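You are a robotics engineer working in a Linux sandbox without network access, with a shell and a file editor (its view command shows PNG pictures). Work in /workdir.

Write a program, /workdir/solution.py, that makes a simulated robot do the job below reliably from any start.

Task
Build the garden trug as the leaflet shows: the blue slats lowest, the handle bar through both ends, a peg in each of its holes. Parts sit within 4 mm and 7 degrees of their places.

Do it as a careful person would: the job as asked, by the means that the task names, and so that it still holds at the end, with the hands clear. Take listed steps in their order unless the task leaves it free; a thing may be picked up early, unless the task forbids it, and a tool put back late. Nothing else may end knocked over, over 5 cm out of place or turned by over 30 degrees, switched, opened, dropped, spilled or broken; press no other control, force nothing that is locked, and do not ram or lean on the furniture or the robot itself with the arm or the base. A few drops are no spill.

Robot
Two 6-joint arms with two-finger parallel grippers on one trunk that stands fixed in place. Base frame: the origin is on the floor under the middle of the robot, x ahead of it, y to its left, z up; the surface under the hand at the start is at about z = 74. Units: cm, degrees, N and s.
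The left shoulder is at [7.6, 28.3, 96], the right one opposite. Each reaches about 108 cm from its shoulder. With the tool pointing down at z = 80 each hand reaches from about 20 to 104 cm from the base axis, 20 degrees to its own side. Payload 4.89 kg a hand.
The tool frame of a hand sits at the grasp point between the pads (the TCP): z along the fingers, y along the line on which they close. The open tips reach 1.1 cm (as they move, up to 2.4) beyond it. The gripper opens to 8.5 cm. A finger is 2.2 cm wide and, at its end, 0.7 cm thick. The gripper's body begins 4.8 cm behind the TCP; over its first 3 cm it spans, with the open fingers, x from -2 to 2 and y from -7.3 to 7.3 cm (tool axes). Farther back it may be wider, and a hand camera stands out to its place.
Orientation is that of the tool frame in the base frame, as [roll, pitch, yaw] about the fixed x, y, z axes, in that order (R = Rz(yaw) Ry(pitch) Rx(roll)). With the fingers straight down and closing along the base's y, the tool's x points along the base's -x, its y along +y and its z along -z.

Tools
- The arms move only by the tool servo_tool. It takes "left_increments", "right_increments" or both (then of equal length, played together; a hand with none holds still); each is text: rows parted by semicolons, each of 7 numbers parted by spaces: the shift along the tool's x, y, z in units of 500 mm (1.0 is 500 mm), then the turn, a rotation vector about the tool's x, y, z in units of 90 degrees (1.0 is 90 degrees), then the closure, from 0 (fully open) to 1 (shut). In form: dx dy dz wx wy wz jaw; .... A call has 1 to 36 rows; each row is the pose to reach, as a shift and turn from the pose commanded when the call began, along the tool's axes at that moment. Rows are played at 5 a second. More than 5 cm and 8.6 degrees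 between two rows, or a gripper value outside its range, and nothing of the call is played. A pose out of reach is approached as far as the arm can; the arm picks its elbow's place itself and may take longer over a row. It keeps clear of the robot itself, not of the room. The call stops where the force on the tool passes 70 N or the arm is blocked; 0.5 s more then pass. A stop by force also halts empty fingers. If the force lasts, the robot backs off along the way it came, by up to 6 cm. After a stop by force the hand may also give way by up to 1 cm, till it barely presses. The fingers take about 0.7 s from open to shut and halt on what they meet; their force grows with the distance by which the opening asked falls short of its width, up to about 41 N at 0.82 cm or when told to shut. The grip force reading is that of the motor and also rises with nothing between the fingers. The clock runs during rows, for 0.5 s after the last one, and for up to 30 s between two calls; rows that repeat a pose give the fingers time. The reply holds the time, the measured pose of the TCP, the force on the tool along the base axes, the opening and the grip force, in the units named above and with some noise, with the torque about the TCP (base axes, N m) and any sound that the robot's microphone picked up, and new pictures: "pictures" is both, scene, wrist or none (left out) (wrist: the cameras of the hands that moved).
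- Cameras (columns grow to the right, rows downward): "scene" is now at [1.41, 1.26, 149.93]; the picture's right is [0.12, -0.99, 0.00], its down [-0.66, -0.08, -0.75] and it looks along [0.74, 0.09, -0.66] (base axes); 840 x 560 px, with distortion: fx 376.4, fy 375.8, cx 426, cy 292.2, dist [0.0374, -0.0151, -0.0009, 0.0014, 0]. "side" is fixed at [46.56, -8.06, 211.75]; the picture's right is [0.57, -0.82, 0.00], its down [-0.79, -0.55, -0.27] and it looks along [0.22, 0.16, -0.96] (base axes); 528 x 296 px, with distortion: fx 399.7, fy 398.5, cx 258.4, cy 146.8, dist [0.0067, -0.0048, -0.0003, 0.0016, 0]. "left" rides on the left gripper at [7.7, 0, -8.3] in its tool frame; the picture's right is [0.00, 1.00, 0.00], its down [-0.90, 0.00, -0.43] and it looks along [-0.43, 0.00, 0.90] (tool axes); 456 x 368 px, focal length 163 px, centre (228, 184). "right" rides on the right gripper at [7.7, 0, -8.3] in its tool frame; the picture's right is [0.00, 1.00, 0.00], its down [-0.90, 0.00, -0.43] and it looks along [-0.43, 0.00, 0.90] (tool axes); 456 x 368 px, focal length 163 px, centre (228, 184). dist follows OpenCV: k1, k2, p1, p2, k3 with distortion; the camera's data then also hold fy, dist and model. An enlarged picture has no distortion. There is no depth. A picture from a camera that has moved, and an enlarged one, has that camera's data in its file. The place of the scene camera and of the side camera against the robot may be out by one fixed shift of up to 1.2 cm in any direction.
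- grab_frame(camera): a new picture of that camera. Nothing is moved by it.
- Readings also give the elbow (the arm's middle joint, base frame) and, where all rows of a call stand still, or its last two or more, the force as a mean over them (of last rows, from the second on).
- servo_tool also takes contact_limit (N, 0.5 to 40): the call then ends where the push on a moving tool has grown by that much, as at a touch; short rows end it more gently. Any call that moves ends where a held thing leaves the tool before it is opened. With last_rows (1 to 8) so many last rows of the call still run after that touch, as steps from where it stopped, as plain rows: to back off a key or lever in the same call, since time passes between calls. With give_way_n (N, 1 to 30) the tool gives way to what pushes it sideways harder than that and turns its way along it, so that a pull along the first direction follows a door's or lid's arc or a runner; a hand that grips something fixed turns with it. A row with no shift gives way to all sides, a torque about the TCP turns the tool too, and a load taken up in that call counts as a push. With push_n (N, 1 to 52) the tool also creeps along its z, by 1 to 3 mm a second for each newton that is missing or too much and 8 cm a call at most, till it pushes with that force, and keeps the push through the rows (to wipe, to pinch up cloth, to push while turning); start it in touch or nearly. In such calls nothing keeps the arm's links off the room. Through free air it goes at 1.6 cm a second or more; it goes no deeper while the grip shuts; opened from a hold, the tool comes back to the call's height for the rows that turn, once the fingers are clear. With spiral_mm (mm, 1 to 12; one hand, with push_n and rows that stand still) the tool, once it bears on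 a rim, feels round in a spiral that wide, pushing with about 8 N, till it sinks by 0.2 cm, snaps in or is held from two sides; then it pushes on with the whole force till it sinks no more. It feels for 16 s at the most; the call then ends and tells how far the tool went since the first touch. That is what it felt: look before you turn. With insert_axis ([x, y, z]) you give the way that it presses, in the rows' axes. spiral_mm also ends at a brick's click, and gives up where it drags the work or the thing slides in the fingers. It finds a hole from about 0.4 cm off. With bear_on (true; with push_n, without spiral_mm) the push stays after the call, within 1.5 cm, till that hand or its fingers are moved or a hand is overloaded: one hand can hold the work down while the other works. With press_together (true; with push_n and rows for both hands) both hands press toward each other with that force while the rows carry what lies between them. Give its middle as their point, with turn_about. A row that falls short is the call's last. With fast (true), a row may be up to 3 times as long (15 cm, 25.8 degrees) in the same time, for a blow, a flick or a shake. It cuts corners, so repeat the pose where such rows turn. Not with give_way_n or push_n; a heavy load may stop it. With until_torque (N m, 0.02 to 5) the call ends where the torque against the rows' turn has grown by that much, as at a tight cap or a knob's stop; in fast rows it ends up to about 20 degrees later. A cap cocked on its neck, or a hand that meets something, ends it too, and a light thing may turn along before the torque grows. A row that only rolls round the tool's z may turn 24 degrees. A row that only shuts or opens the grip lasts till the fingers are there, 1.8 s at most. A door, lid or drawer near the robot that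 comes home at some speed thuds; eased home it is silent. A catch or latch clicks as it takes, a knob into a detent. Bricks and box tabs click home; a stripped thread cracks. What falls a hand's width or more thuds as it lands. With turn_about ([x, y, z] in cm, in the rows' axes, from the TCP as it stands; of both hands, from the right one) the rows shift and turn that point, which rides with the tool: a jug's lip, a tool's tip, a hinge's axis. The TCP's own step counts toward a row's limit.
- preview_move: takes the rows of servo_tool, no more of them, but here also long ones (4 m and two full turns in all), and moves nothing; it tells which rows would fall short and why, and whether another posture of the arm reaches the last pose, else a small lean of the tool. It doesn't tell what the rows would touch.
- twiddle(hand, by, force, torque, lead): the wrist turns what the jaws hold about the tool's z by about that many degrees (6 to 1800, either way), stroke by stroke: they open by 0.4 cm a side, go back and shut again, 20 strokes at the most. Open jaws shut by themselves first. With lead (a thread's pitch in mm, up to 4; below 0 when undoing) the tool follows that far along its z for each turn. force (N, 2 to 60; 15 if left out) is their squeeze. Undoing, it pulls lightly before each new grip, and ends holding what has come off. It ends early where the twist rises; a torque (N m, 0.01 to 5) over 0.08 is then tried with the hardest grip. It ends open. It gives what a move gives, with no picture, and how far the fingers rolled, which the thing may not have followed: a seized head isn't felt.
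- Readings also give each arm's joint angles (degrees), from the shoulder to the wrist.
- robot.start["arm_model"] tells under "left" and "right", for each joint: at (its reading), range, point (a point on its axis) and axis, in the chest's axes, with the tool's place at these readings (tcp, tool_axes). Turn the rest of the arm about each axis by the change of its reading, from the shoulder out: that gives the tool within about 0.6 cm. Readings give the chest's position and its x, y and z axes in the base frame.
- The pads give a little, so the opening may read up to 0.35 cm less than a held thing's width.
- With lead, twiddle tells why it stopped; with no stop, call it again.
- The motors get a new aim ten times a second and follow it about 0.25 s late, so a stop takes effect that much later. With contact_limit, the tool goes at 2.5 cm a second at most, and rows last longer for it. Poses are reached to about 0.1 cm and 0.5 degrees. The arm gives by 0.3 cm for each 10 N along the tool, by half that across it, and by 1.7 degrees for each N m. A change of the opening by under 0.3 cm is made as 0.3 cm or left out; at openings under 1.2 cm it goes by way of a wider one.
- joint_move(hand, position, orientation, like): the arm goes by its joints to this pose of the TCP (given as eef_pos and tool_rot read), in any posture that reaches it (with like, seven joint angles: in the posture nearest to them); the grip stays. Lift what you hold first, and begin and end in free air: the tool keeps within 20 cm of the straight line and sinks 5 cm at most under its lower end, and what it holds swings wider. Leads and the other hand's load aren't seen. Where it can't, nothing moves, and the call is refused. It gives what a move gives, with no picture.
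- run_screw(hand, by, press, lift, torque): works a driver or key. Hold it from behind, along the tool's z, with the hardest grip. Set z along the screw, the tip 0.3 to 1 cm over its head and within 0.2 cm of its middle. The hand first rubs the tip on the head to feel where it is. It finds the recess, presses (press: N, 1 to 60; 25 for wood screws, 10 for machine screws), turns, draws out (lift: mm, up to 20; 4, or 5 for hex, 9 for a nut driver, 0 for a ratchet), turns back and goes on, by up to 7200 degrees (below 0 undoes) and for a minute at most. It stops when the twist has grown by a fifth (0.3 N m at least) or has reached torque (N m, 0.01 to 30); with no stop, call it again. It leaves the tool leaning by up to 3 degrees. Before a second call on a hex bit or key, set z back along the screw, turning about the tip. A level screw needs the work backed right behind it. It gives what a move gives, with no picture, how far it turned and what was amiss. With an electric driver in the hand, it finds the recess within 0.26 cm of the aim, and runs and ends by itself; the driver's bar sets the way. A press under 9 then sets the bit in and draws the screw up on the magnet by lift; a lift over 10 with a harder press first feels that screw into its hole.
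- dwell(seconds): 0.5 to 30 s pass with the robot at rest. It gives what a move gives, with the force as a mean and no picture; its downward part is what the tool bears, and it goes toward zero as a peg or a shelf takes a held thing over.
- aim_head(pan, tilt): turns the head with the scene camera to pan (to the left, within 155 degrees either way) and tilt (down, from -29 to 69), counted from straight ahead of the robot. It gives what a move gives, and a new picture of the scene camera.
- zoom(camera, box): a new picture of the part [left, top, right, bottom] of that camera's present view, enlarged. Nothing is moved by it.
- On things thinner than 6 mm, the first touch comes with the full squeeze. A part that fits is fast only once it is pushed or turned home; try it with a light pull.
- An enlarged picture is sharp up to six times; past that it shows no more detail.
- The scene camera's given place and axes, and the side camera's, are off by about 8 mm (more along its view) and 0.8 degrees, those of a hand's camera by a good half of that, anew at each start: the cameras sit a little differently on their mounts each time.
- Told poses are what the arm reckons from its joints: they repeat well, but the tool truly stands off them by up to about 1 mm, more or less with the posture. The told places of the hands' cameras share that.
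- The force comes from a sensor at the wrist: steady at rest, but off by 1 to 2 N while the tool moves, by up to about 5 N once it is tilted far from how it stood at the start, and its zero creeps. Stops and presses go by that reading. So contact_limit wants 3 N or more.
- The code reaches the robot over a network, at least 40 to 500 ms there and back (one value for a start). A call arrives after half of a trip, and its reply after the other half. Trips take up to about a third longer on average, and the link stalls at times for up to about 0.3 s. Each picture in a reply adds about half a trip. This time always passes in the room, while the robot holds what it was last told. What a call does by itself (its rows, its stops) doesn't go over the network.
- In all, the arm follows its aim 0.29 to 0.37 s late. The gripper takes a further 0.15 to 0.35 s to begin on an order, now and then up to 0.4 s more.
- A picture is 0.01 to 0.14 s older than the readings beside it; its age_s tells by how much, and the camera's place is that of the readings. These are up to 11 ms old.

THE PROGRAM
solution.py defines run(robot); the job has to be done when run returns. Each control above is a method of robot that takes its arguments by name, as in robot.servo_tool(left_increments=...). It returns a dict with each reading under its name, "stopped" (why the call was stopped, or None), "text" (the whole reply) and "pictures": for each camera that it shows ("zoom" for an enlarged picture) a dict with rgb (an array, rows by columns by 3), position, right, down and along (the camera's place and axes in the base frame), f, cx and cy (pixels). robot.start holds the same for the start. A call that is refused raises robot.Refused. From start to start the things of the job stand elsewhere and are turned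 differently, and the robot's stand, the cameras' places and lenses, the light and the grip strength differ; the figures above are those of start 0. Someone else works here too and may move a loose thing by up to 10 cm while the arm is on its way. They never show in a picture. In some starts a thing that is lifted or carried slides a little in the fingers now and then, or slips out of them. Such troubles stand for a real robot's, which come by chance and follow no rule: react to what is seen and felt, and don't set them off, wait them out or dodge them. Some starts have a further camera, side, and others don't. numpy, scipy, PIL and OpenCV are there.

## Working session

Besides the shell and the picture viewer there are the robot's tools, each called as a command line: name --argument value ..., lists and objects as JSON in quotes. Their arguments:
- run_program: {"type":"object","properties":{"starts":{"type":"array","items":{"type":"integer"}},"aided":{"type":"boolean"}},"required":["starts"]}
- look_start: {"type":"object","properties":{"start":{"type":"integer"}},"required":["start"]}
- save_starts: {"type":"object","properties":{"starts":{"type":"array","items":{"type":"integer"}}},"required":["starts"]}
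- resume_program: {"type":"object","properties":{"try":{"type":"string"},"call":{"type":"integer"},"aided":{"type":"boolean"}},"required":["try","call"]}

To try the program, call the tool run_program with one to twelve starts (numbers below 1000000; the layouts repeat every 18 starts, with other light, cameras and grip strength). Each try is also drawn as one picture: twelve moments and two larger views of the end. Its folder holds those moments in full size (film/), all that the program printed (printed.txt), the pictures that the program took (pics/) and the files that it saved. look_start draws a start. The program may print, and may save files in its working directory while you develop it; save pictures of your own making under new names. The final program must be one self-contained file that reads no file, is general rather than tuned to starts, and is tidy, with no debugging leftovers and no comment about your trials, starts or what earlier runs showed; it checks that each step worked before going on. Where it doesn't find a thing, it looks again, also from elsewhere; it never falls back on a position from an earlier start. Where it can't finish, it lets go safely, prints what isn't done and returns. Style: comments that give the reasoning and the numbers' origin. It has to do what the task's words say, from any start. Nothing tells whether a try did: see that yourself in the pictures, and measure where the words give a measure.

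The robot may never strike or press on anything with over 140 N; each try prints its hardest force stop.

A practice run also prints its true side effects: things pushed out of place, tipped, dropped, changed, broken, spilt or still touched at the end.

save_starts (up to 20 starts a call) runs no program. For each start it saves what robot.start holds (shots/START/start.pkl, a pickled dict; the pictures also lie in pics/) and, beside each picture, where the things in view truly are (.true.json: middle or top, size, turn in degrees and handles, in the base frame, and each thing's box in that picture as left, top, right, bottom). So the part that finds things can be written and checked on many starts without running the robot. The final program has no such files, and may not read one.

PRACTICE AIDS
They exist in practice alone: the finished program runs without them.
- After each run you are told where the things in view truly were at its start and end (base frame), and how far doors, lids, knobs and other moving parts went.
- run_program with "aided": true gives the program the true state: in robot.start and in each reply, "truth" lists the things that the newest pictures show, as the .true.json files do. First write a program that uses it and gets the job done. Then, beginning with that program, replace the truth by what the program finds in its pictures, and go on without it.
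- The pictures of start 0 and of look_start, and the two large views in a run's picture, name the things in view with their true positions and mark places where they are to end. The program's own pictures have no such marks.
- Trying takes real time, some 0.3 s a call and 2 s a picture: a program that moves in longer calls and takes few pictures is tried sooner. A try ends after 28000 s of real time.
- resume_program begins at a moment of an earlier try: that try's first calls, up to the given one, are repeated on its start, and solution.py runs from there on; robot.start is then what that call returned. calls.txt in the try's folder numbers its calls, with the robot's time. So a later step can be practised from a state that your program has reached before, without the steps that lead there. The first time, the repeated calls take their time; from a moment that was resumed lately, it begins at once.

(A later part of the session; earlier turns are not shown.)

```bash
cd /workdir; cat src/d_arms.py src/e_room.py
```

```text
# --------------------------------------------------------------------------------------------
# Moving and taking pictures
# --------------------------------------------------------------------------------------------

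class Dropped(Trouble):
    """The fingers have shut on nothing where they held a thing."""

    def __init__(self, arm, thing):
        super().__init__(f"the {thing.name} slipped out of the {arm.name} hand")
        self.arm, self.thing = arm, thing


class Arm:
    """One arm: its latest readings, the pose last commanded (its aim), and the thing in its
    hand (its load) with its pose there (the grip) and what that grip is good for (its use)."""

    def __init__(self, robot, name):
        # At rest the hand hides nothing of the table from the head's camera.
        self.name, self.rest = name, shift(45, 48 if name == "left" else -48, 108) @ DOWN
        self.linkage, self.camera = Linkage(robot.start, name), Camera(name)
        self.jaw, self.load, self.grip, self.width, self.use = 0.0, None, None, None, None
        self.note(robot.start)
        self.aim = self.pose

    def note(self, reply):
        axes = Rotation.from_euler("xyz", reply[self.name + "_tool_rot"], degrees=True)
        self.pose = pose(axes.as_matrix(), reply[self.name + "_eef_pos"])
        self.opening = reply[self.name + "_width"]
        self.force = np.array(reply[self.name + "_wrist_force"])
        if self.load:
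            self.load.pose = self.pose @ self.grip

    def hold(self, thing):
        """Count the thing as held, where it is now believed to be."""
        self.load, self.grip, self.width = thing, rigid(inv(self.pose) @ thing.pose), self.opening

    def check_load(self):
        """The fingers keep pressing, so their opening tells when the load has slipped."""
        if self.load and self.opening < EMPTY:
            load, self.load = self.load, None
            raise Dropped(self, load)
        if self.load and self.opening < self.width - 0.5:
            self.width, self.use = self.opening, "shift"
            raise Trouble(f"the {self.load.name} has turned in the {self.name} hand")

    def stance(self, T):
        return Stance(self.linkage, T, self.opening, self.load, self.grip)

    def bare(self, T=None):
        """The arm without its load, which counts among the things of the room."""
        return Stance(self.linkage, self.pose if T is None else T, self.opening)

    @property
    def pads(self):
        """The middle of the pads' last 2 cm, about which a held part can swing."""
        return self.pose @ shift(z=fingertip(self.opening) - 1)


class Rig:
    """The robot's controls, in poses and views."""

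    def __init__(self, robot):
        self.robot = robot
        self.arms = [Arm(robot, name) for name in HANDS]
        self.head, self.head_picture = Camera("scene"), robot.start["pictures"]["scene"]
        self.shots = {}

    def other(self, arm):
        return self.arms[arm is self.arms[0]]

    def note(self, reply):
        self.shots = {}
        for arm in self.arms:
            arm.note(reply)
        return reply

    def play(self, arm, poses, **options):
        """Send the poses as rows. Returns why the robot stopped, if it did."""
        for first in range(0, len(poses), 36):
            batch = poses[first:first + 36]
            rows = [np.r_[between(arm.aim, T) / (50, 50, 50, 90, 90, 90), arm.jaw] for T in batch]
            text = ";".join(" ".join(f"{value:.7f}" for value in row) for row in rows)
            try:
                reply = self.robot.servo_tool(**{arm.name + "_increments": text}, **options)
            except self.robot.Refused as refusal:
                raise Trouble(f"a move of the {arm.name} arm was refused: {refusal}")
            self.note(reply)
            # The arm takes up its aim in steps of 0.1 cm and 0.5 degrees. If it is farther off
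            # than that explains, it was stopped or fell short, and rows count from where it is.
            distance, angle = apart(batch[-1], arm.pose)
            arm.aim = rigid(batch[-1]) if distance < 0.13 and angle < 0.5 else arm.pose
            for each in self.arms:
                each.check_load()
            if reply["stopped"]:
                return reply["stopped"]
        return None

    def move(self, arm, path, pace=3.0, **options):
        """Go through the poses of the path at pace cm a row, easing out of and into each."""
        poses = []
        for A, B in zip([arm.aim, *path], path):
            fine = arm.linkage.glide(A, B, pace / 4, min(8.0, 3 * pace) / 4)
            picks = [k for k in range(1, len(fine) + 1)
                     if k % 4 == 0 or k in (1, len(fine) - 3, len(fine) - 1, len(fine))]
            poses += [fine[k - 1] for k in picks]
        return self.play(arm, poses + poses[-1:], **options)

    def set_opening(self, arm, opening):
        """The opening falls evenly with the closure; 0 gives the hardest grip."""
        arm.jaw = float(np.clip(1 - opening / FULL_OPENING, 0, 1))
        self.play(arm, [arm.aim] * 3)

    def aim_head(self, target):
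        x, y, z = target - self.head_picture["position"]
        reply = self.robot.aim_head(pan=float(np.degrees(np.arctan2(y, x))),
                                    tilt=float(np.degrees(np.arctan2(-z, np.hypot(x, y)))))
        self.head_picture = self.note(reply)["pictures"]["scene"]

    def blank(self, arm=None, T=None, stances=None):
        """The view that a hand's camera (None: the head's) would have, without taking it."""
        stances = stances or [each.bare() for each in self.arms if each is not arm]
        if arm is None:
            return View(Shot(self.head, told_pose(self.head_picture), stances), self.head_picture)
        T = arm.pose if T is None else T
        fingers = Thing("gripper", Gripper.at(arm.opening).shape, T)
        return View(Shot(arm.camera, T @ MOUNT, stances, [fingers]),
                    self.robot.start["pictures"][arm.name])

    def look(self, arm, points, margin=1.5):
        """A picture from a hand's camera (None: the head's), enlarged round the points."""
        whole = self.blank(arm)
        pixels, depth = whole.project(points)
        border = margin * whole.f / np.maximum(depth, 5)[:, None]
        low = np.clip((pixels - border).min(0), 0, whole.size)
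        high = np.clip((pixels + border).max(0), 0, whole.size)
        # Keep the picture's proportions; past six times there is no more detail.
        half = whole.size * np.clip(((high - low) / whole.size).max(), 1 / 6, 1) / 2
        middle = np.clip((low + high) / 2, half, whole.size - half)
        corners = [round(float(v)) for v in (*(middle - half), *(middle + half))]
        picture = self.robot.zoom(camera=whole.shot.camera.name, box=corners)["pictures"]["zoom"]
        if arm not in self.shots:
            # A picture's axes are told more finely than the tool's. A hand camera's place is
            # taken from the TCP, so that what it measures is in the terms that the arm moves in.
            told = told_pose(picture)
            if arm is not None:
                told = pose((told @ inv(MOUNT))[:3, :3], arm.pose[:3, 3]) @ MOUNT
            whole.shot.told = told
            self.shots[arm] = whole.shot
        return View(self.shots[arm], picture)


def told_pose(picture):
    axes = Rotation.from_matrix(np.c_[picture["right"], picture["down"], picture["along"]])
    return pose(axes.as_matrix(), picture["position"])


# --------------------------------------------------------------------------------------------
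# Keeping clear
# --------------------------------------------------------------------------------------------

# With less spare reach than this the elbow is so straight that the arm no longer follows well.
LEAST_SPARE = 0.6
# The hand's model, which is a little too large, is planned to pass things at this distance.
LEAST_GAP = 0.15
# A fallen part could hardly be fetched from in or behind the trug, or from the leaflet's foot.
# These traps reach so far to either side of the thing, and begin so far before it.
TRAPS = {FRAME: (12, 6), LEAFLET: (27, 7)}


class Room:
    """The things on the table, and the poses and ways by which the arms keep clear of them."""

    def __init__(self, rig):
        self.rig, self.table, self.things = rig, None, []
        # Poses of the tool that were not reached, or at which a grip has failed.
        self.snags = []

    @property
    def level(self):
        return self.table.pose[2, 3]

    def besides(self, *things):
        return [thing for thing in self.things if thing not in things]

    def above_table(self, points):
        """Which of the points have the table under them, 1 cm or more from its edge."""
        return self.table.distance(points * (1, 1, 0) + self.table.middle * UP) < -1

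    def gap(self, arm, stance, others, most=2.0, without=()):
        """The least clearance of a stance, up to most. The links' model is rough and they have
        to keep 1 cm more; the other arm, in each of its stances, has to keep 2.5 cm more."""
        solids = stance.hand + stance.load
        corners = np.vstack([solid.corners for solid in solids])
        if self.table:
            # The table's height is known better than any other measure. A wall may stand at
            # its left edge; on the right, the arms stay within 20 cm of their base at y = -42.
            edges = self.table.corners[:, 1]
            reach = np.vstack([stance.balls, np.c_[corners, np.zeros(len(corners))]])
            height = corners[:, 2].min() - self.level
            most = min(most, height + 0.5, 4 * height + LEAST_GAP,
                       (stance.balls[:, 2] - stance.balls[:, 3]).min(initial=999) - self.level - 1,
                       max(edges.max() - 2, 62) - (reach[:, 1] + reach[:, 3]).max(),
                       (reach[:, 1] - reach[:, 3]).min() - min(edges.min(), -62))
        for thing in self.things:
            if thing not in (arm.load, *without) and most > -1:
                most = stance.links_gap(thing, most + 1) - 1
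                for solid in solids:
                    most = solid.gap(thing, most)
        for other in others:
            if most > 0:
                most = stance.gap(other, most + 2.5) - 2.5
        return most

    def strain(self, arm, poses, opening, others=(), without=(), slack=0.0):
        """How awkward the poses are for the empty hand: 0 with room all round, inf if barred."""
        spare = min(arm.linkage.spare(T) for T in poses)
        if spare < LEAST_SPARE - slack:
            return np.inf
        gap = 1.0
        for T in poses:
            gap = self.gap(arm, Stance(arm.linkage, T, opening), others, gap, without)
            if gap < LEAST_GAP - slack:
                return np.inf
        failures = sum(norm(poses[0][:3, 3] - snag[:3, 3]) < 1.5 for snag in self.snags)
        return 0.5 * max(0.0, 4 - spare) + 5 * (1 - gap) ** 2 + 6 * failures

    def route(self, arm, goal, margin=1.5):
        """The cheapest clear path to the goal over a net of stops, or None.

        Stops and legs are tested only when the cheapest path so far uses them.
        """
        start, others = arm.aim, [self.rig.other(arm).bare()]
        ends = [(T[:3, 3], self.gap(arm, arm.stance(T), others, margin)) for T in (start, goal)]

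        def clear(T):
            # Near its ends the path may be as tight as they are.
            need = min([margin] + [gap - 0.15 + 0.15 * max(0.0, norm(T[:3, 3] - place) - 4)
                                   for place, gap in ends])
            return (arm.linkage.spare(T) > 0.3
                    and self.gap(arm, arm.stance(T), others, margin) >= need - 1e-6)

        stops = np.array([start, goal, *self.stops(arm, start, goal)])
        costs, passed, places = self.leg_costs(arm, stops), {0, 1}, stops[:, :3, 3]
        for _ in range(500 if ends[1][1] > 0 else 0):
            before = dijkstra(costs, indices=0, return_predecessors=True)[1]
            if before[1] < 0:
                break
            path = [1]
            while path[0]:
                path.insert(0, before[path[0]])
            for item in (*path, *zip(path, path[1:])):
                if item in passed:
                    continue
                leg = isinstance(item, tuple)
                poses = arm.linkage.glide(*stops[list(item)], 1.5, 5) if leg else [stops[item]]
                # Testing every third pose first finds a snag sooner.
                poses = poses[2::3] + poses[::3] + poses[1::3]
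                snag = next(itertools.filterfalse(clear, poses), None)
                if snag is not None:
                    costs[item if leg else (slice(None), item)] = 0
                    # Other legs that pass there are likely to be barred too: they are tried later.
                    costs[line_distance(snag[:3, 3], places[:, None], places) < 2.5] *= 1.15
                    break
                passed.add(item)
            else:
                return list(stops[path[1:]])
        return None

    def stops(self, arm, start, goal):
        """Poses to pass through: over, between and beside the ends, and nearer to the arm's
        base, because the higher the hand, the shorter its reach."""
        glide = arm.linkage.glide(start, goal, 5, 5)
        halfway, low = glide[len(glide) // 2], min(start[2, 3], goal[2, 3])
        heights = np.unique(np.round([start[2, 3], goal[2, 3], goal[2, 3] + 5.3,
                                      *(low + np.arange(4, 33, 7))], 1))
        for T, attitudes in ((start, (start, halfway)), (halfway, (start, halfway, goal)),
                             (goal, (halfway, goal))):
            home = unit((arm.linkage.base - T[:3, 3])[:2])
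            asides = [back * home for back in (0, 4, 11, 22)]
            if arm.load:
                # A long load lies along the tool's x, and is often best moved that way.
                along = unit(T[:2, 0])
                asides += [way * step for way in (1, -1)
                           for step in (10 * along, 25 * along, along[::-1] * (10, -10))]
            for aside, z, attitude in itertools.product(asides, heights, attitudes):
                stop = pose(attitude[:3, :3], (*(T[:2, 3] + aside), z))
                if arm.linkage.spare(stop) > 0.5:
                    yield stop

    def leg_costs(self, arm, stops):
        """What each leg between two stops costs (0: not to be used).

        An empty hand keeps above the frame's height, where nothing that someone moves can get
        in its way. A load is carried low and over the table, so that it has not far to fall,
        and as little as can be over the traps.
        """
        places = stops[:, :3, 3]
        cosines = (np.einsum("aij,bij->ab", stops[:, :3, :3], stops[:, :3, :3]) - 1) / 2
        lengths = norm(places[:, None] - places) + 6 * np.arccos(np.clip(cosines, -1, 1))
        weights = np.ones_like(lengths)
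        if arm.load:
            places = (stops @ arm.grip)[:, :3, 3]
        for share in (0.1, 0.3, 0.5, 0.7, 0.9) if self.table else ():
            points = (places[:, None] * (1 - share) + places * share).reshape(-1, 3)
            height = points[:, 2] - self.level
            if arm.load:
                extra = height / 10 + 8 * ~self.above_table(points)
                for thing in (thing for thing in self.things if thing.shape in TRAPS):
                    (x, y, _), (side, front) = put(inv(thing.pose), points).T, TRAPS[thing.shape]
                    extra += 5 * ((abs(x) < side) & (y * np.sign(thing.pose[0, 1]) > -front))
                    # To a peg that falls in under the bar, the trug would have to be undone.
                    if thing.shape is FRAME and arm.load.shape is PEG:
                        extra += 20 * ((abs(x) < WALL_IN) & (abs(y) < front))
            else:
                extra = 2.0 * (height < WALL_TOP + 4)
            weights += extra.reshape(lengths.shape) / 5
        return lengths * weights + 5

    def go(self, arm, goal, margin=1.5):
        """Take the hand to the goal; an idle arm that is in the way is sent aside."""
        other = self.rig.other(arm)
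        path = self.route(arm, goal, margin)
        if path is None and not other.load and apart(other.pose, other.rest)[0] > 1:
            self.travel(other, self.route(other, other.rest))
            path = self.route(arm, goal, margin)
        self.travel(arm, path or self.route(arm, goal, 0.5))

    def travel(self, arm, path):
        if path is None:
            raise Trouble(f"the {arm.name} arm has no clear way")
        # A loaded hand goes at 11 cm/s, an empty one at 20.
        stopped = self.rig.move(arm, path, pace=2.2 if arm.load else 4.0)
        if stopped or apart(arm.pose, path[-1])[0] > 1:
            raise Trouble(f"the {arm.name} arm did not get through: {stopped}")

    def park(self):
        """Both hands to the side, where they hide nothing from the head's camera."""
        for arm in self.rig.arms:
            if apart(arm.pose, arm.rest)[0] > 1:
                self.go(arm, arm.rest)

    def outlook(self, arm, points, hiders, merit, others=(), margin=2.0):
        """Take the hand to where its camera sees the points past the hiders, if it can.

        merit(direction, distance, T) rates a line of sight; the share of the points that show
        counts too. others are the stances that the other arm is going to take.
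        """
        others = [*others, self.rig.other(arm).bare()]
        target = (points.min(0) + points.max(0)) / 2
        lines = []
        for distance, lean, spin in itertools.product((22, 29, 36, 45), (0, 18, 35, 50),
                                                      range(-150, 151, 30)):
            for azimuth in range(0, 360, 40) if lean else (0,):
                R = turn("z", azimuth) @ turn("y", lean) @ turn("z", spin - azimuth) @ DOWN
                # The fingers fill the lower part of the picture. What lies 6 cm off the tool's
                # axis, on the camera's side, shows above them.
                T = shift(*target) @ R @ shift(-6, 0, -MOUNT[2, 3] - distance)
                lines.append((merit(R[:3, 2], distance, T) - abs(spin) / 900, T))
        rated = []
        for worth, T in sorted(lines, key=lambda line: -line[0]):
            if len(rated) > 60 or len(rated) > 5 and worth < max(rated, key=lambda r: r[0])[0]:
                break
            if arm.linkage.spare(T) < 2:
                continue
            stance = arm.stance(T)
            if (min(solid.corners[:, 2].min() for solid in stance.hand) > self.level + WALL_TOP + 1
                    and self.gap(arm, stance, others, margin) >= margin - 1e-6):
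                shown = self.rig.blank(arm, T, others[:1]).shows(points, hiders)
                rated.append((worth - 3 * (1 - shown.mean()), T))
        for _, T in sorted(rated, key=lambda line: -line[0])[:3]:
            if path := self.route(arm, T, margin):
                self.travel(arm, path)
                return True
        return False
```

```bash
cd /workdir; cat src/f_sight.py
```

```text
# --------------------------------------------------------------------------------------------
# Finding the things
# --------------------------------------------------------------------------------------------

# How far one shot may be off once its camera is calibrated: the arm's own error is up to 1 mm.
SLACK = (0.04, 0.04, 0.04, 0.06, 0.06, 0.06)
# How far a held part may be off, in the tool's axes: flat pads let it slide and turn only in
# their plane.
HELD = (0.4, 0.04, 0.4, 0.4, 3.0, 0.3)
# How far a part may be off that has been measured from all sides, or has been put in its seat.
STEADY = (0.2, 0.2, 0.2, 1.5, 1.5, 1.5)
SLAT_IN_RACK = RACK_FLOOR + SLAT_HALF[2]
# The table's height as the task gives it; the calibration measures it.
TABLE_LEVEL = 74.0
# A model that lies right finds nine tenths of its edge points in a picture; one that has locked
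# on to the wrong edges, a board's thickness off, finds two thirds at best.
GOOD_FIT, FAIR_FIT = 0.85, 0.65
# Farther than this from the spot that the cameras aim at, a part shows too poorly to be sure of.
IN_SIGHT = 14.0


def most_lack(thing):
    """How much of a thing's colour may be missing: a peg's thin shank blurs into its background."""
    return 0.4 if thing.shape is PEG else 0.15


class Part(Thing):
    """A part of the trug. In the frame it keeps its seat, a pose against the frame. While it is
    lost it has no pose; its clue is then the last one that it had."""

    def __init__(self, name, shape):
        super().__init__(name, shape, None)
        self.seat, self.clue = None, None


class Sight:
    """Keeps the room's things where the cameras show them to be."""

    def __init__(self, rig, room):
        self.rig, self.room = rig, room
        self.frame = Thing("frame", FRAME, None)
        self.leaflet = Thing("leaflet", LEAFLET, None)
        self.block = Thing("block", BLOCK, None)
        self.parts = [Part(name, shape) for name, shape in (
            ("blue slat", BLUE_SLAT), ("blue slat", BLUE_SLAT), ("bar", BAR),
            ("plain slat", PLAIN_SLAT), ("plain slat", PLAIN_SLAT), ("peg", PEG), ("peg", PEG))]

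    def search(self, thing, views, above=-10.0):
        return Search(thing.shape, views, self.room.besides(thing), self.room.table, above)

    def enter(self, thing, T):
        thing.pose = T
        self.room.things = self.room.besides(thing) + [thing]

    def forget(self, *things):
        self.room.things = self.room.besides(*things)
        for thing in things:
            thing.pose = None

    def lose(self, part):
        part.clue, part.seat = part.pose, None
        self.forget(part)

    def follow_frame(self):
        for part in self.parts:
            if part.seat is not None:
                part.pose = self.frame.pose @ part.seat

    def best_fit(self, thing, starts, views, doubt, handle=None, enough=GOOD_FIT,
                 reaches=(0.5, 0.4, 0.3, 0.18, 0.1)):
        """Fit the thing from one start after another, till one fits well enough; keep the best."""
        best = (-1.0, None)
        for start in starts:
            thing.pose = start
            unknowns = [loose(thing, doubt, handle)]
            share = fit(views, [thing], unknowns, self.room.things, reaches)[thing]
            best = max(best, (share, thing.pose), key=lambda entry: entry[0])
            if share > enough:
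                break
        thing.pose = best[1]
        return best[0]

    @staticmethod
    def slack(views):
        return [Unknown(shot, "error", SLACK, expected=np.eye(4))
                for shot in dict.fromkeys(view.shot for view in views)]

    # ---- the first look round

    def first_look(self):
        """Find everything that the head's camera shows, and calibrate the cameras on the way."""
        self.forget(self.frame, self.block, *self.parts)
        found = self.search(self.frame, [self.scan()]).sweep(0, range(0, 180, 5))
        if not found or found[0][0] < 0.35:
            raise Trouble("the frame is not to be seen")
        self.enter(self.frame, found[0][1])
        self.calibrate()
        self.scan()
        self.enter(self.frame, self.frame.pose)
        self.take_stock()

    def scan(self):
        """Start afresh with the table and the leaflet. Returns the view that shows them."""
        rig, room = self.rig, self.room
        level = room.level if room.table else TABLE_LEVEL
        rig.aim_head(np.array([80.0, 10.0, level + 4]))
        view = rig.look(None, box((50, 110), AREA[2:], (level, level + 26)), 0)
        view.learn_tint(level)
        room.table, room.things = view.table_top(level), []
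        found = Search(SHEET, [view], [], room.table).sweep(0, range(-140, -39, 5))
        if found and found[0][0] > 0.5:
            self.enter(self.leaflet, found[0][1])
            self.refine_leaflet([view])
        return view

    def refine_leaflet(self, views):
        """Fit the sheet's outline. From one place alone its distance stays in doubt by 1 cm."""
        sheet, others = Thing("sheet", SHEET, self.leaflet.pose), self.room.besides(self.leaflet)
        unknowns = [loose(sheet, (1, 1, 0.04, 0.05, 0.05, 3))]
        if fit(views, [sheet], unknowns, others, (2.0, 1.5, 1.0, 0.7, 0.5, 0.3))[sheet] > 0.5:
            self.leaflet.pose = sheet.pose

    def calibrate(self):
        """Learn how the three cameras sit, with the frame as the gauge.

        A wrong mount makes the frame seem to move as the hand turns, so each hand looks from
        four attitudes that differ as much as its reach allows.
        """
        rig, room, frame = self.rig, self.room, self.frame
        sightings = []
        for arm in rig.arms:
            attitudes = []

            def novelty(direction, distance, T):
                spread = min((2 * np.sqrt(max(0.0, 3 - np.sum(T[:3, :3] * A))) for A in attitudes),
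                             default=-direction[2])
                slant = norm(direction[:2]) if attitudes else 0.0
                return min(spread, 2.2) + slant / 2 - abs(distance - 29) / 15

            for _ in range(4):
                if not room.outlook(arm, frame.corners, room.besides(frame), novelty, margin=3.0):
                    break
                attitudes.append(arm.pose[:3, :3])
                if arm.camera.tint is None:
                    rig.look(arm, frame.corners, 99).learn_tint(room.level)
                sightings.append(self.sight_frame(rig.look(arm, frame.corners, 3.0)))
            room.park()
        sightings.append(self.sight_frame(rig.look(None, frame.corners, 4.0)))
        views, first = [view for view, _ in sightings], sightings[0][1]
        frame.pose = shift(*first[:2, 3], room.level) @ turn("z", heading(first))
        for view, seen in sightings:
            view.shot.error = inv(view.shot.pose) @ frame.pose @ inv(seen) @ view.shot.pose
        cameras = dict.fromkeys(view.shot.camera for view in views)
        unknowns = [loose(frame, (3, 3, 0.4, 0.05, 0.05, 5)),
                    *(Unknown(camera, "error", (1, 1, 1, 0.8, 0.8, 0.8), expected=np.eye(4))
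                      for camera in cameras), *self.slack(views)]
        share = fit(views, [frame], unknowns, room.things, (0.18, 0.18, 0.18, 0.1))[frame]
        # If the frame was moved meanwhile, no mounts can bring the shots into agreement.
        if share < FAIR_FIT or max(norm(view.shot.error[:3, 3]) for view in views) > 0.3:
            for camera in cameras:
                camera.error = np.eye(4)
            raise Trouble("the cameras do not agree on where the frame stands")
        rig.shots = {}
        room.table.pose = shift(z=frame.pose[2, 3])

    def sight_frame(self, view):
        """The view, and where the frame seems to be in it."""
        frame, believed = self.frame, self.frame.pose
        rough = self.search(frame, [view]).climb(believed, (2, 2, 0.5, 0, 0, 3), rounds=8)[1]
        # A wall's two faces are easily mixed up, so further starts lie that far round the first.
        jolts = [np.zeros(6), *np.random.default_rng(0).normal(size=(30, 6)) * (1, 1, 1, 0, 0, 2)]
        doubt = (1, 1, 1, 0.7, 0.7, 3)
        self.best_fit(frame, (rough @ twist(jolt) for jolt in jolts), [view], doubt,
                      reaches=(1.0, 0.7, 0.5, 0.3, 0.3, 0.18))
        # So wide a search may end on shadows or on things nearby; a narrow one does not.
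        rough = shift(*frame.middle) @ turn("z", heading(frame.pose)) @ shift(*-FRAME.middle)
        share = self.best_fit(frame, (rough @ twist(0.3 * jolt) for jolt in jolts), [view], doubt,
                              enough=0.93, reaches=(0.3, 0.3, 0.18, 0.18))
        seen, frame.pose = frame.pose, believed
        if share < FAIR_FIT:
            raise Trouble("the frame is not where it was")
        return view, seen

    def overview(self):
        """Three enlarged views of the head's camera that cover the work area."""
        level, (x, y) = self.room.level, self.frame.pose[:2, 3]
        return [self.rig.look(None, box((x - 28, x + 20), (y + a, y + b), (level, level + 10)), 0)
                for a, b in ((-55, -8), (-24, 24), (8, 55))]

    def take_stock(self):
        """Find the things as they are laid out: slats in racks, the rest square on the table."""
        views = self.overview()
        self.check_frame(views)
        # The height of a thing's origin, and the step in which headings are tried.
        layouts = {PEG: (PEG_HALF, 180), BAR: (BAR_SIDE, 3), BLOCK: (0, 10)}
        for thing in (*self.parts, self.block):
            racked = thing.shape not in layouts
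            height, step = (SLAT_IN_RACK, 4) if racked else layouts[thing.shape]
            search = self.search(thing, views, RACK_TOP + 0.2 if racked else -10.0)
            rack = Thing("rack", RACK, None)
            for score, T in search.sweep(height, range(0, 180, step)):
                if score < (0.3 if thing.shape is PEG else 0.55):
                    break
                self.enter(thing, T)
                if racked:
                    self.enter(rack, raised(T, -SLAT_IN_RACK))
                # A racked slat shows so few edges that it fits well even a thickness off.
                starts = (T @ turn("z", yaw) @ shift(y=aside) for yaw in (0, -2.5, 2.5)
                          for aside in (0, -0.45, 0.45, -0.9, 0.9))
                if self.best_fit(thing, starts, views, RESTING, enough=0.96) > FAIR_FIT:
                    rack.pose = raised(thing.pose, -SLAT_IN_RACK)
                    break
                self.forget(thing, rack)

    # ---- keeping track

    def confirm(self, thing, views, doubt=RESTING):
        """Refine the pose of a thing at rest. False if it is not there, None if it is hidden."""
        believed, others = thing.pose, self.room.besides(thing)
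        probes = put(believed, thing.shape.probes)
        if max(view.shows(probes, others).mean() for view in views) < 0.3:
            return None
        # A wide search finds a thing that has shifted, but may lock on to a neighbouring edge.
        fits = []
        for reaches in ((0.18, 0.18, 0.1), (0.5, 0.3, 0.18, 0.1)):
            thing.pose = believed
            unknowns = [loose(thing, doubt), *self.slack(views)]
            fits.append((fit(views, [thing], unknowns, others, reaches)[thing], thing.pose))
        share, thing.pose = max(fits, key=lambda entry: entry[0])
        # A long part that was moved along itself still has most of its edges in place, but
        # one end of the model then sticks out.
        if share > FAIR_FIT and self.search(thing, views).lack(thing.pose) < most_lack(thing):
            return True
        thing.pose = believed
        return False

    def find_in_hand(self, arm, views):
        """Find a held part, which may have slid down or swung between the pads."""
        part, pads, believed = arm.load, arm.pads, arm.load.pose

        def starts():
            yield believed
            search = self.search(part, views)
            for angle in (3, 15):
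                spread = (0.4, 0, 0.8, 0, angle, 0)
                yield search.climb(raised(believed, -0.5), spread, pads, rounds=7, count=400)[1]
            for drop, angle in itertools.product((0.6, 1.2, 1.8, 0), (0, -4, 4)):
                yield raised(pads @ turn("y", angle) @ inv(pads) @ believed, -drop)

        if self.best_fit(part, starts(), views, HELD, pads) < FAIR_FIT - 0.05:
            part.pose = believed
            raise Trouble(f"the {part.name} does not show in the hand")
        arm.hold(part)

    def check_frame(self, views):
        """Make sure of the frame. If it has been moved, find it again, with the parts in it."""
        frame, believed = self.frame, self.frame.pose
        if self.confirm(frame, views) is False:
            inside = [part for part in self.parts if part.seat is not None]
            whole = Shape(FRAME.pieces + [put(part.seat, piece) for part in inside
                                          for piece in part.shape.pieces], "parts", grain=1.2)
            (x, y), yaw, views = believed[:2, 3], round(heading(believed)), self.overview()
            search = Search(whole, views, self.room.besides(frame, *inside), self.room.table)
            for _, frame.pose in search.sweep(0, range(yaw - 40, yaw + 41, 5),
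                                              (x - 16, x + 16, y - 16, y + 16)):
                self.follow_frame()
                if fit(views, [frame], [loose(frame)], self.room.things)[frame] > FAIR_FIT:
                    break
            else:
                frame.pose = believed
                self.follow_frame()
                raise Trouble("the frame is not to be seen")
        self.follow_frame()
        return differ(FRAME, frame.pose, believed) < 1.0

    def review(self):
        """With the arms parked, check the frame and the parts that still lie about."""
        views = self.overview()
        self.check_frame(views)
        for part in self.parts:
            if part.pose is not None and part.seat is None and self.confirm(part, views) is False:
                self.lose(part)

    # ---- looking for what is lost

    def survey(self, spot):
        """Views of a spot from the head and from two places of each hand, all far apart."""
        rig, room = self.rig, self.room
        near, wide = (box((-half, 0, half), (-half, 0, half), (0.5, 3)) + (*spot[:2], room.level)
                      for half in (8, 18))
        views = [rig.look(None, wide)]
        gazes = [unit(near.mean(0) - views[0].shot.pose[:3, 3])]

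        def novelty(direction, distance, T):
            return 2 * min(norm(direction - gaze) for gaze in gazes) - abs(distance - 29) / 20

        for arm in rig.arms:
            for _ in range(2):
                if room.outlook(arm, near, room.things, novelty, margin=3.0):
                    views.append(rig.look(arm, wide))
                    gazes.append(arm.pose[:3, 2])
            room.park()
        if self.leaflet.pose is not None:
            self.refine_leaflet(views)
        return views

    def guesses(self, part, search, spot, hints):
        """Poses that a lost part may have: (share of its edges found, pose, the share that such
        a guess needs, whether the pose is a likely one)."""
        model = Thing(part.name, CREASED.get(part.shape, part.shape), None)

        def fitted(thing, starts, doubt, reaches=(0.7, 0.5, 0.3, 0.3, 0.18, 0.1)):
            return self.best_fit(thing, starts, search.views, doubt, None, 0.9, reaches), thing.pose

        found = sorted((fitted(model, [T], FREE) for cloud in search.clouds(spot)
                        for score, T in search.poses_in(cloud)[:4] if score > 0),
                       key=lambda entry: -entry[0])
        # A fit that is nearly right may have caught on a wrong edge, and is jolted off it.
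        jolts = list(itertools.product((0, -14, 14, -24, 24), (0, -0.3)))
        found += [fitted(model, (raised(T @ turn("x", roll), z) for roll, z in jolts), FREE,
                         (0.24, 0.24, 0.18, 0.1)) for share, T in found[:2] if share > 0.45]
        yield from ((share, T, FAIR_FIT, False) for share, T in found)
        # An empty seat has many of its part's edges, so a hint has to fit well.
        yield from ((*fitted(part, [T], STEADY), 0.8, True) for T in hints)
        if part.shape in CREASED:
            for _, T in found[:1]:
                flat = shift(*T[:2, 3], self.room.level + SLAT_HALF[1]) @ turn("z", heading(T))
                yield *fitted(part, [flat @ turn("x", 90)], RESTING), 0.8, True
            if norm(self.frame.middle[:2] - spot) < IN_SIGHT:
                for T in search.on_floor(self.frame):
                    yield *fitted(part, [T], RESTING, (0.3, 0.3, 0.18, 0.1)), 0.75, True

    def recognise(self, part, views, spot, hints):
        """Look in the views for a part in any attitude, round the spot and at the hinted poses."""
        search, best = self.search(part, views), (0.0, None, False)
        for share, part.pose, least, likely in self.guesses(part, search, spot, hints):
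            # A part rests on something, and does not pass through anything.
            gap = min(part.gap(thing, 1.0) for thing in (self.room.table, *self.room.things))
            if gap > -0.5 and share > (least if gap < 0.3 else GOOD_FIT):
                lack, score = search.lack(part.pose), search.scores(part.pose[None])[0]
                merit = share - lack + score / 2 + 0.1 * likely + min(gap + 0.1, 0) / 2
                merit /= 1 if norm(part.middle[:2] - spot) < IN_SIGHT else 2
                if lack < most_lack(part) and merit > best[0]:
                    best = (merit, part.pose, likely)
        _, part.pose, likely = best
        if part.pose is not None:
            self.enter(part, part.pose)
            if not likely:
                fit(views, [part], [loose(part, STEADY)], self.room.things, (0.18, 0.1))

    def hunt(self, part, hints=()):
        """Look for a lost part with all cameras: first where it was last, then behind the
        frame, which hides much from the head, then all over the table."""
        x, y = self.frame.pose[:2, 3]
        spots = [(x + a, y + b) for a, b in ((9, 0), (5, -28), (5, 28), (-16, -14), (-16, 18))]
        if part.clue is not None:
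            spots, hints = [part.clue[:2, 3], *spots], [part.clue, *hints]
        for spot in spots:
            guesses = hints
            for _ in range(2):
                self.recognise(part, self.survey(spot), spot, guesses)
                if part.pose is None or norm(part.middle[:2] - spot) < IN_SIGHT:
                    break
                spot, guesses = part.middle[:2], [part.pose]
                self.forget(part)
            if part.pose is not None:
                break
        part.clue = None
```

```bash
cd /workdir; cat src/g_plan.py
```

```text
# --------------------------------------------------------------------------------------------
# Grips, and the ways of the parts into their places
# --------------------------------------------------------------------------------------------

# The open fingers clear a part by this much on each side when they take it, when they take it
# in a tight spot, and when they let it go.
TAKING, TIGHT, LEAVING = 0.9, 0.35, 0.55
# The hand looks at a part from this far above its hold.
HOVER = 5.0


class Hold:
    """A way to hold a part: the tool's pose in the part's frame, and the width between the pads.

    use tells how far it gets the part: "fit" into its place, "pass" only to the other hand,
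    "shift" only to another spot on the table.
    """

    def __init__(self, tool, width, cost=0.0, use="fit", play=TAKING):
        self.tool, self.width, self.cost, self.use = tool, width, cost, use
        self.opening = width + 2 * play

    def tight(self):
        return Hold(self.tool, self.width, self.cost + 4, self.use, TIGHT)


def pinch(corner, lean, width, spin=0):
    """The tool's pose with the fingertips' lower corner level with that frame's origin. It leans
    about the line on which the pads close, so that these stay flat on the part."""
    tips = corner @ shift(z=FINGER_HALF * abs(np.sin(np.radians(lean))))
    return tips @ turn("y", lean) @ turn("z", spin) @ DOWN @ shift(z=-fingertip(width))


def slat_holds():
    # By its faces, the tips reach 2.3 cm down a slat: 3 mm short of the rack's rails.
    _, thick, wide = SLAT_HALF
    for along, lean in itertools.product(range(-8, 9, 2), range(-30, 31, 10)):
        yield Hold(pinch(shift(along, 0, wide - 2.3), lean, 2 * thick), 2 * thick,
                   abs(along) / 4 + abs(lean) / 12)
    # One that lies flat is taken by its edges, with the tips 2 mm above the table.
    for along, lean in itertools.product((0, -3.5, 3.5, -7, 7, -9.3, 9.3), (0, -12, 12, -24, 24)):
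        yield Hold(pinch(turn("x", 90) @ shift(along, 0, 0.2 - thick), lean, 2 * wide), 2 * wide,
                   abs(along) / 8 + abs(lean) / 8, "pass")


def bar_holds():
    # The bar's last 3.2 cm stay outside the frame, so it is held 1.3 from its end. The tips
    # stay 3 mm above the table.
    width, depth = 2 * BAR_SIDE, 0.3 - BAR_SIDE
    for lean, spin in itertools.product((8, 15, 25), (0, 180)):
        yield Hold(pinch(shift(1.3 - BAR_HALF, 0, depth), -lean, width, spin), width,
                   abs(lean - 15) / 15)
    # With its holes turned sideways, or its end out of reach, it has to change hands.
    for roll, along, lean in itertools.product((0, 90), (0, -6, 6, -12, 12), (0, -20, 20)):
        yield Hold(pinch(turn("x", roll) @ shift(along, 0, depth), lean, width), width,
                   abs(along) / 8 + abs(lean) / 12, "pass")


def peg_holds():
    # A peg's head ends 1.5 mm from the wall, so the fingers may take it off their middle. With
    # the steep leans the tips end 2 mm above the table when the peg lies on its side.
    head = 2 * HEAD_RADIUS
    sides = [(lean, side) for lean in (0, -15, 15, -30, 30) for side in (0, -0.5, 0.5)]
    sides += [(sign * lean, sign * (FINGER_HALF * np.cos(np.radians(lean)) - 0.6))
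              for lean in (45, 55) for sign in (-1, 1)]
    for lean, side in sides:
        yield Hold(pinch(shift(side, 0, PEG_NECK + 0.45), lean, head), head,
                   abs(lean) / 20 + abs(side))
    # One that lies in a tight spot is taken by its head, its neck, its shank or its two ends.
    lying = turn("y", 90) @ shift(z=0.2 - HEAD_RADIUS)
    grips = ((1.6, 0, head), (0.4, 0, head), (-1.2, 0, 2 * SHANK_RADIUS), (0, 90, 2 * PEG_HALF))
    for rank, (along, yaw, width) in enumerate(grips):
        for lean, spin in itertools.product((0, -20, 20, -35, 35), (0, 180)):
            yield Hold(pinch(shift(z=along) @ lying @ turn("z", yaw), lean, width, spin), width,
                       3 + rank + abs(lean) / 20, "shift")


@functools.cache
def holds(shape):
    """The holds to choose from, the best first: near the part's middle and upright."""
    found = list({BAR: bar_holds, PEG: peg_holds}.get(shape, slat_holds)())
    return sorted(found + [hold.tight() for hold in found], key=lambda hold: hold.cost)


def rough_holds(part, level):
    """Holds from straight above for a slat or bar that leans on something, by whatever edges
    stick out. They are good enough to lay it down square elsewhere."""
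    length = part.pose[:3, 0]
    if part.shape is PEG or abs(length[2]) > 0.7:
        return []
    above = shift(*part.middle) @ spanned(length, np.cross(UP, length))
    section = put(inv(above), part.corners)
    width, found = np.ptp(section[:, 1]), []
    for along in np.linspace(1.4 - part.shape.half[0], part.shape.half[0] - 1.4, 7):
        depth = min(-section[:, 2].min(), 2.0, put(above, (along, 0, 0))[2] - level - 0.25)
        found += [Hold(inv(part.pose) @ pinch(above @ shift(along, 0, -depth), 0, width, spin),
                       width, 1 + abs(along) / 8, "shift") for spin in (0, 180)]
    return found + [hold.tight() for hold in found]


def twins(shape, T):
    """The poses that look the same as T. A peg may be turned any way about its axis."""
    if shape is PEG:
        T = nearest_twin(PEG, T, turn("y", -90) if abs(T[2, 2]) < 0.9 else np.eye(4))
        return [T @ turn("z", spin) for spin in range(0, 360, 15)]
    return [T @ twin for twin in shape.turns]


def backed(T, distance):
    """The tool drawn back from a hold: upward, as far as the plane of its pads allows."""
    closing = T[:3, 1]
    return shift(*distance * unit(UP - closing * closing[2] - abs(closing[2]) * T[:3, 2])) @ T


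def descent(T):
    """Poses on the hand's way down to a hold."""
    return [T, backed(T, HOVER / 2), backed(T, HOVER)]


class Way:
    """How a part goes in: its poses against the host, from free air to where it is let go.

    With each pose comes the point of the part that has to be right there, since the hand's
    attitude can only be set to a quarter of a degree. The mouth is where it gets narrow.
    """

    def __init__(self, poses, keys, mouth, cost=0.0, begun=None):
        self.poses, self.keys, self.mouth, self.cost = poses, keys, mouth, cost
        # The whole way, if this is only the rest of it.
        self.begun = begun

    def rest_from(self, T):
        """What is left of the way for a part at T, from 1 cm back; None if it is not on it."""
        first = self.poses[0]
        direction = unit(self.poses[-1][:3, 3] - first[:3, 3])
        marks = [(P[:3, 3] - first[:3, 3]) @ direction for P in self.poses]
        gone = (T[:3, 3] - first[:3, 3]) @ direction
        distance, angle = apart(shift(*gone * direction) @ first, T)
        if not 1.5 < gone < marks[-1] + 1.5 or distance > 3 or angle > 25:
            return None
        here, ahead = shift(*(gone - 1) * direction) @ first, np.searchsorted(marks[:-1], gone - 1)
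        return Way([here, *self.poses[ahead:]], [put(inv(here), self.mouth), *self.keys[ahead:]],
                   self.mouth, self.cost, self)


class Place:
    """A place in the trug: the shape that belongs there, its pose against the host, its ways in."""

    def __init__(self, name, shape, host, seat, ways):
        self.name, self.shape, self.host, self.seat, self.ways = name, shape, host, seat, ways
        self.part = None

    @property
    def pose(self):
        return self.host.pose @ self.seat

    def rest_from(self, T):
        """What is left of the way in for a part at T, if it is part way in."""
        local = inv(self.host.pose) @ T
        rests = filter(None, (way.rest_from(local) for way in self.ways))
        return min(rests, key=lambda way: apart(way.poses[0], local)[1], default=None)

    def begun_by(self, part):
        """Those of the part's look-alike poses in which it is on a way in already."""
        return [T for T in twins(part.shape, part.pose) if self.rest_from(T)]


def slat_place(name, shape, frame, side, row):
    groove, half = shift(y=side * GROOVE_Y), SLAT_HALF[2]
    bottom = FLOOR + 2 * row * half
    # Above the grooves the sloping walls end at z = 13.9; the rails end at RAIL_TOP.
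    halts = (14.6, RAIL_TOP + 0.7, bottom + 0.08)
    return Place(name, shape, frame, raised(groove, bottom + half), [
        Way([raised(groove, z + half) @ turn("z", spin) for z in halts],
            [(0, 0, -half)] * 3, (0, side * GROOVE_Y, RAIL_TOP)) for spin in (0, 180)])


def bar_place(frame):
    # The tip halts 1 cm before each wall. Once the bar is in the first window, the point at the
    # frame's middle is kept right, which shares an error of its direction between the two.
    tips = (-WALL_OUT - 1, WALL_IN - 1, BAR_HALF)
    return Place("the bar through both ends", BAR, frame, shift(z=WINDOW_Z), [
        Way([side @ shift(tip - BAR_HALF, 0, WINDOW_Z) for tip in tips],
            [(BAR_HALF, 0, 0), (BAR_HALF - tips[1], 0, 0), (0, 0, 0)],
            put(side, (-WALL_OUT, 0, WINDOW_Z))) for side in (np.eye(4), turn("z", 180))])


def peg_place(bar, end):
    # The tip halts 2.7 and 0.6 cm above the bar, and 5 mm down the bore, just before the head
    # passes the wall's top. Where the fingers have no room beside the wall, they let the peg go
    # with its shank half in, and it sinks home.
    seat, shank = shift(end * BORE_X, 0, BAR_SIDE - PEG_NECK), PEG_HALF + PEG_NECK
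    halts = (shank + 2.7, shank + 0.6, shank - 0.5)
    return Place("a peg in the bar", PEG, bar, seat, [
        Way([raised(seat, z) @ turn("z", spin) for z in (*halts, last)],
            [(0, 0, -PEG_HALF)] * 4, (end * BORE_X, 0, BAR_SIDE), cost)
        for last, cost in ((0.15, 0.0), (1.3, 2.0)) for spin in range(0, 360, 15)])


# --------------------------------------------------------------------------------------------
# Planning
# --------------------------------------------------------------------------------------------

# What it costs, in the terms of holds and strains, to pass a part on or to set it down first.
PASSING, SHIFTING = 9.0, 18.0


def cheapest(options):
    return min(options, key=lambda option: option[0], default=(np.inf, None))


class Planner:
    """Chooses how a part gets to one place, with the room as it is now."""

    def __init__(self, room, place):
        self.room, self.rig, self.place, self.ways_in = room, room.rig, place, {}

    def way_in(self, arm, hold, rest=None, slack=0.0):
        """The easiest (strain, way) into the place with that hold, or along the rest of a way."""
        if (arm, hold, rest) in self.ways_in:
            return self.ways_in[arm, hold, rest]
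        best = (np.inf, None)
        for way in [rest] if rest else self.place.ways:
            if hold.use == "fit" and way.cost < best[0]:
                poses = [self.place.host.pose @ station @ hold.tool for station in way.poses]
                poses += [backed(poses[-1], 2), backed(poses[-1], 4)]
                strain = self.room.strain(arm, poses[::-1], hold.width + 2 * LEAVING, slack=slack)
                if strain < np.inf:
                    strain += way.cost + arm.linkage.twisting(poses[0])
                    best = cheapest([best, (strain, way)])
        self.ways_in[arm, hold, rest] = best
        return best

    def pick_up(self, part, seated=False):
        """The easiest (cost, arm, hold, pose of the part as the hold counts it, way in).

        Without a way in, the part has to be passed to the other hand or set down first. For a
        seated part, which is to be drawn out again, all of its way counts.
        """
        best, poses = (np.inf,), self.place.begun_by(part) or twins(part.shape, part.pose)
        choices = [(hold, poses) for hold in holds(part.shape)]
        choices += [(hold, [part.pose]) for hold in rough_holds(part, self.room.level)]
        for (hold, poses), arm in itertools.product(choices, self.rig.arms):
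            cost = hold.cost + norm(part.middle - arm.linkage.base) / 60
            for twin in poses:
                T = twin @ hold.tool
                least = cost + {"fit": 0.0, "pass": PASSING, "shift": SHIFTING}[hold.use]
                # A lying peg has to be between pads that close level.
                if least >= best[0] or T[2, 2] > -0.4 or part.shape is PEG and abs(T[2, 1]) > 0.2:
                    continue
                strain = self.room.strain(arm, descent(T), hold.opening)
                if least + strain >= best[0]:
                    continue
                rest = self.place.rest_from(twin)
                more, way = self.way_in(arm, hold, rest.begun if seated else rest)
                if way is None:
                    more = PASSING if any(self.partners(arm, hold)) else SHIFTING
                total = cost + strain + arm.linkage.twisting(T) + more
                best = cheapest([best, (total, arm, hold, twin, way)])
        return best

    def in_reach(self):
        return any(self.way_in(arm, hold)[1]
                   for hold in holds(self.place.shape) for arm in self.rig.arms)

    def slides(self, thing, riders):
        """(crowding, step) for the steps by which a thing can slide over what it lies on without
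        meeting another. Things within 3 cm, the room that a finger needs, crowd it."""
        others = self.room.besides(thing, *riders)
        least = np.clip([thing.gap(other, 3) - 0.1 for other in others], -0.25, 0.2)
        axis = unit(thing.pose[:3, thing.shape.lengthwise] * (1, 1, 0) + 1e-6)
        for angle in range(0, 360, 15):
            for length in (0.5, 1, 1.5, 2.5, 4, 6, 8, 10, 12):
                step = length * put(turn("z", angle), axis)
                there = Thing(thing.name, thing.shape, shift(*step) @ thing.pose)
                gaps = np.array([there.gap(other, 3) for other in others])
                if (gaps < least).any() or not self.room.above_table(there.corners).all():
                    break
                yield np.sum((3 - gaps) ** 2), step

    def stroke(self, thing, step, riders=()):
        """(arm, poses of the shut fingers before and after they slide the thing by that step)."""
        room, centre = self.room, put(thing.pose, thing.shape.pieces[0].mean(0))
        lengths = np.arange(0, 20, 0.1)[:, None]
        if thing.shape is PEG:
            # A peg would roll under the fingertips, so they push it. They come down 1.9 cm behind
            # its head, to 2 mm above the table, and touch it after about 1 cm.
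            line, step = centre - lengths * unit(step), step + unit(step)
            points = [(*line[thing.distance(line) > 1.9][0, :2], room.level + 0.2)]
        else:
            # Flat things are drawn along by the pads' friction. The tips start 6 mm above them.
            lines = [centre + along * thing.pose[:3, 0] + lengths * UP for along in (0, -7, 7)]
            points = [line[thing.distance(line) > 0.6][0] for line in lines]
        for point, lean, arm, yaw in itertools.product(points, (0, -20, 20, -40, 40), self.rig.arms,
                                                       range(0, 360, 15)):
            T = pinch(shift(*point) @ turn("z", yaw) @ shift(-np.sign(lean)), lean, 0)
            path = [shift(*share * step) @ T for share in np.linspace(0, 1, 7)]
            if (room.strain(arm, descent(T), 0) < 3 and room.strain(
                    arm, [*path, backed(path[-1], HOVER)], 0, (), (thing, *riders)) < 3):
                return arm, T, path[-1]
        return None

    def freeing(self, part):
        """A stroke that slides a part from a tight spot to where a hand can get at it, or None."""
        start = part.pose
        for _, step in sorted(self.slides(part, ()), key=lambda s: s[0] + norm(s[1]) / 6):
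            if stroke := self.stroke(part, step):
                part.pose = shift(*step) @ start
                cost, part.pose = self.pick_up(part)[0], start
                if cost < np.inf:
                    return stroke
        return None

    def drawing(self, frame, riders, direction):
        """A stroke that draws the frame, with the parts in it, roughly that way, or None."""
        slides = sorted(self.slides(frame, riders),
                        key=lambda s: s[0] - s[1] @ direction + norm(s[1]) / 2)
        strokes = (self.stroke(frame, step, riders) for _, step in slides if step @ direction > 2)
        return next(filter(None, strokes), None)

    def partners(self, giver, own):
        """With the part in the giver's own hold: (turn by which a hold counts the part, hold) for
        each way in which the other hand can take it over, 3 cm clear, and bring it in."""
        if own.use == "shift" or self.place.shape is PEG:
            return
        taker, hand = self.rig.other(giver), Gripper.at(own.width).solids(own.tool)
        fitting = (hold for hold in holds(self.place.shape) if self.way_in(taker, hold)[1])
        for hold in itertools.islice(fitting, 25):
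            for twin in self.place.shape.turns:
                tool = twin @ hold.tool
                pairs = itertools.product(hand, Gripper.at(hold.opening).solids(tool))
                if tool[:3, 2] @ own.tool[:3, 2] > -0.3 and all(a.gap(b, 4) >= 3 for a, b in pairs):
                    yield twin, hold

    def spots(self, part, heights):
        """Points over the table before the robot, the nearest to the part first. They keep the
        part's length from the table's edge, and lie where both arms reach well."""
        points = box(range(54, 80, 5), range(-20, 36, 7), np.add(heights, self.room.level))
        points = points[[self.room.above_table(point + box((-5, 5), (-19, 19), (0,))).all()
                         for point in points]]
        return points[np.argsort(norm(points - part.middle) / 3 + norm(points - (62, 5, 70)))]

    def meeting(self, giver, held):
        """How to pass the load on: (giver's pose, turn by which the hold counts the part, hold
        of the other hand), or None. The hands meet in a V, low over the table."""
        room, part, taker, own = self.room, giver.load, self.rig.other(giver), held.tool
        for twin, hold in self.partners(giver, held):
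            tool, opening = twin @ hold.tool, hold.opening
            level = swing(unit(tool[:3, 2] + own[:3, 2]), -UP)
            for spot, yaw in itertools.product(self.spots(part, (9, 15, 23)), range(0, 360, 30)):
                P = shift(*spot) @ turn("z", yaw) @ level
                poses = [P @ tool, backed(P @ tool, HOVER)]
                # The arms must not cross.
                wrists = unit(put(P @ tool, (0, 0, -20)) - put(P @ own, (0, 0, -20)))
                if (wrists @ unit(taker.linkage.base - giver.linkage.base) < 0.4
                        or min(giver.linkage.spare(P @ own), *map(taker.linkage.spare, poses)) < 3):
                    continue
                stance, leaving = giver.stance(P @ own), backed(P @ own, HOVER)
                if (room.gap(giver, stance, ()) >= 1.5
                        and room.strain(taker, poses, opening, [giver.bare(P @ own)], [part]) < 2
                        and room.strain(giver, [leaving], giver.opening,
                                        [Stance(taker.linkage, poses[0], opening)], [part]) < 2):
                    return P @ own, twin, hold
        return None

    def resting_pose(self, arm):
        """Where to set the load down: square on the table, with room all round. A slat or bar
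        runs across before the robot; a lying peg points its tip away from it."""
        part, room = arm.load, self.room
        axis = arm.grip[:3, part.shape.lengthwise]
        # The tool leans so that the part's axis is level, unless it holds a peg upright.
        upright = part.shape is PEG and abs(axis[2]) > 0.8
        lean = np.degrees(np.arctan2(axis[2], axis[0])) * (abs(axis[1]) < 0.7) + 90 * upright
        level = DOWN @ turn("y", (lean + 90) % 180 - 90)
        direction = level[:3, 0] if upright else level[:3, :3] @ axis
        wanted = (180,) if part.shape is PEG else (90, -90)
        yaws = [yaw + off - np.degrees(np.arctan2(direction[1], direction[0]))
                for off in (0, -25, 25, -50, 50, 90, -90) for yaw in wanted]
        lowest = min(put(level @ arm.grip, part.shape.corners)[:, 2].min(),
                     put(level, Gripper.at(arm.opening).shape.corners)[:, 2].min() - 0.1)
        for margin, yaw in itertools.product((4.0, 2.0, 1.0), yaws):
            for spot in self.spots(part, (0.1,)):
                T = turn("z", yaw) @ level
                T[:3, 3] = (*(spot - put(T, arm.grip[:3, 3]))[:2], spot[2] - lowest)
                there = Thing(part.name, part.shape, T @ arm.grip)
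                if (all(there.gap(thing, margin) >= margin for thing in room.besides(part))
                        and room.strain(arm, [T, raised(T, HOVER)], arm.opening + 2 * LEAVING) < 3):
                    return T
        return None
```

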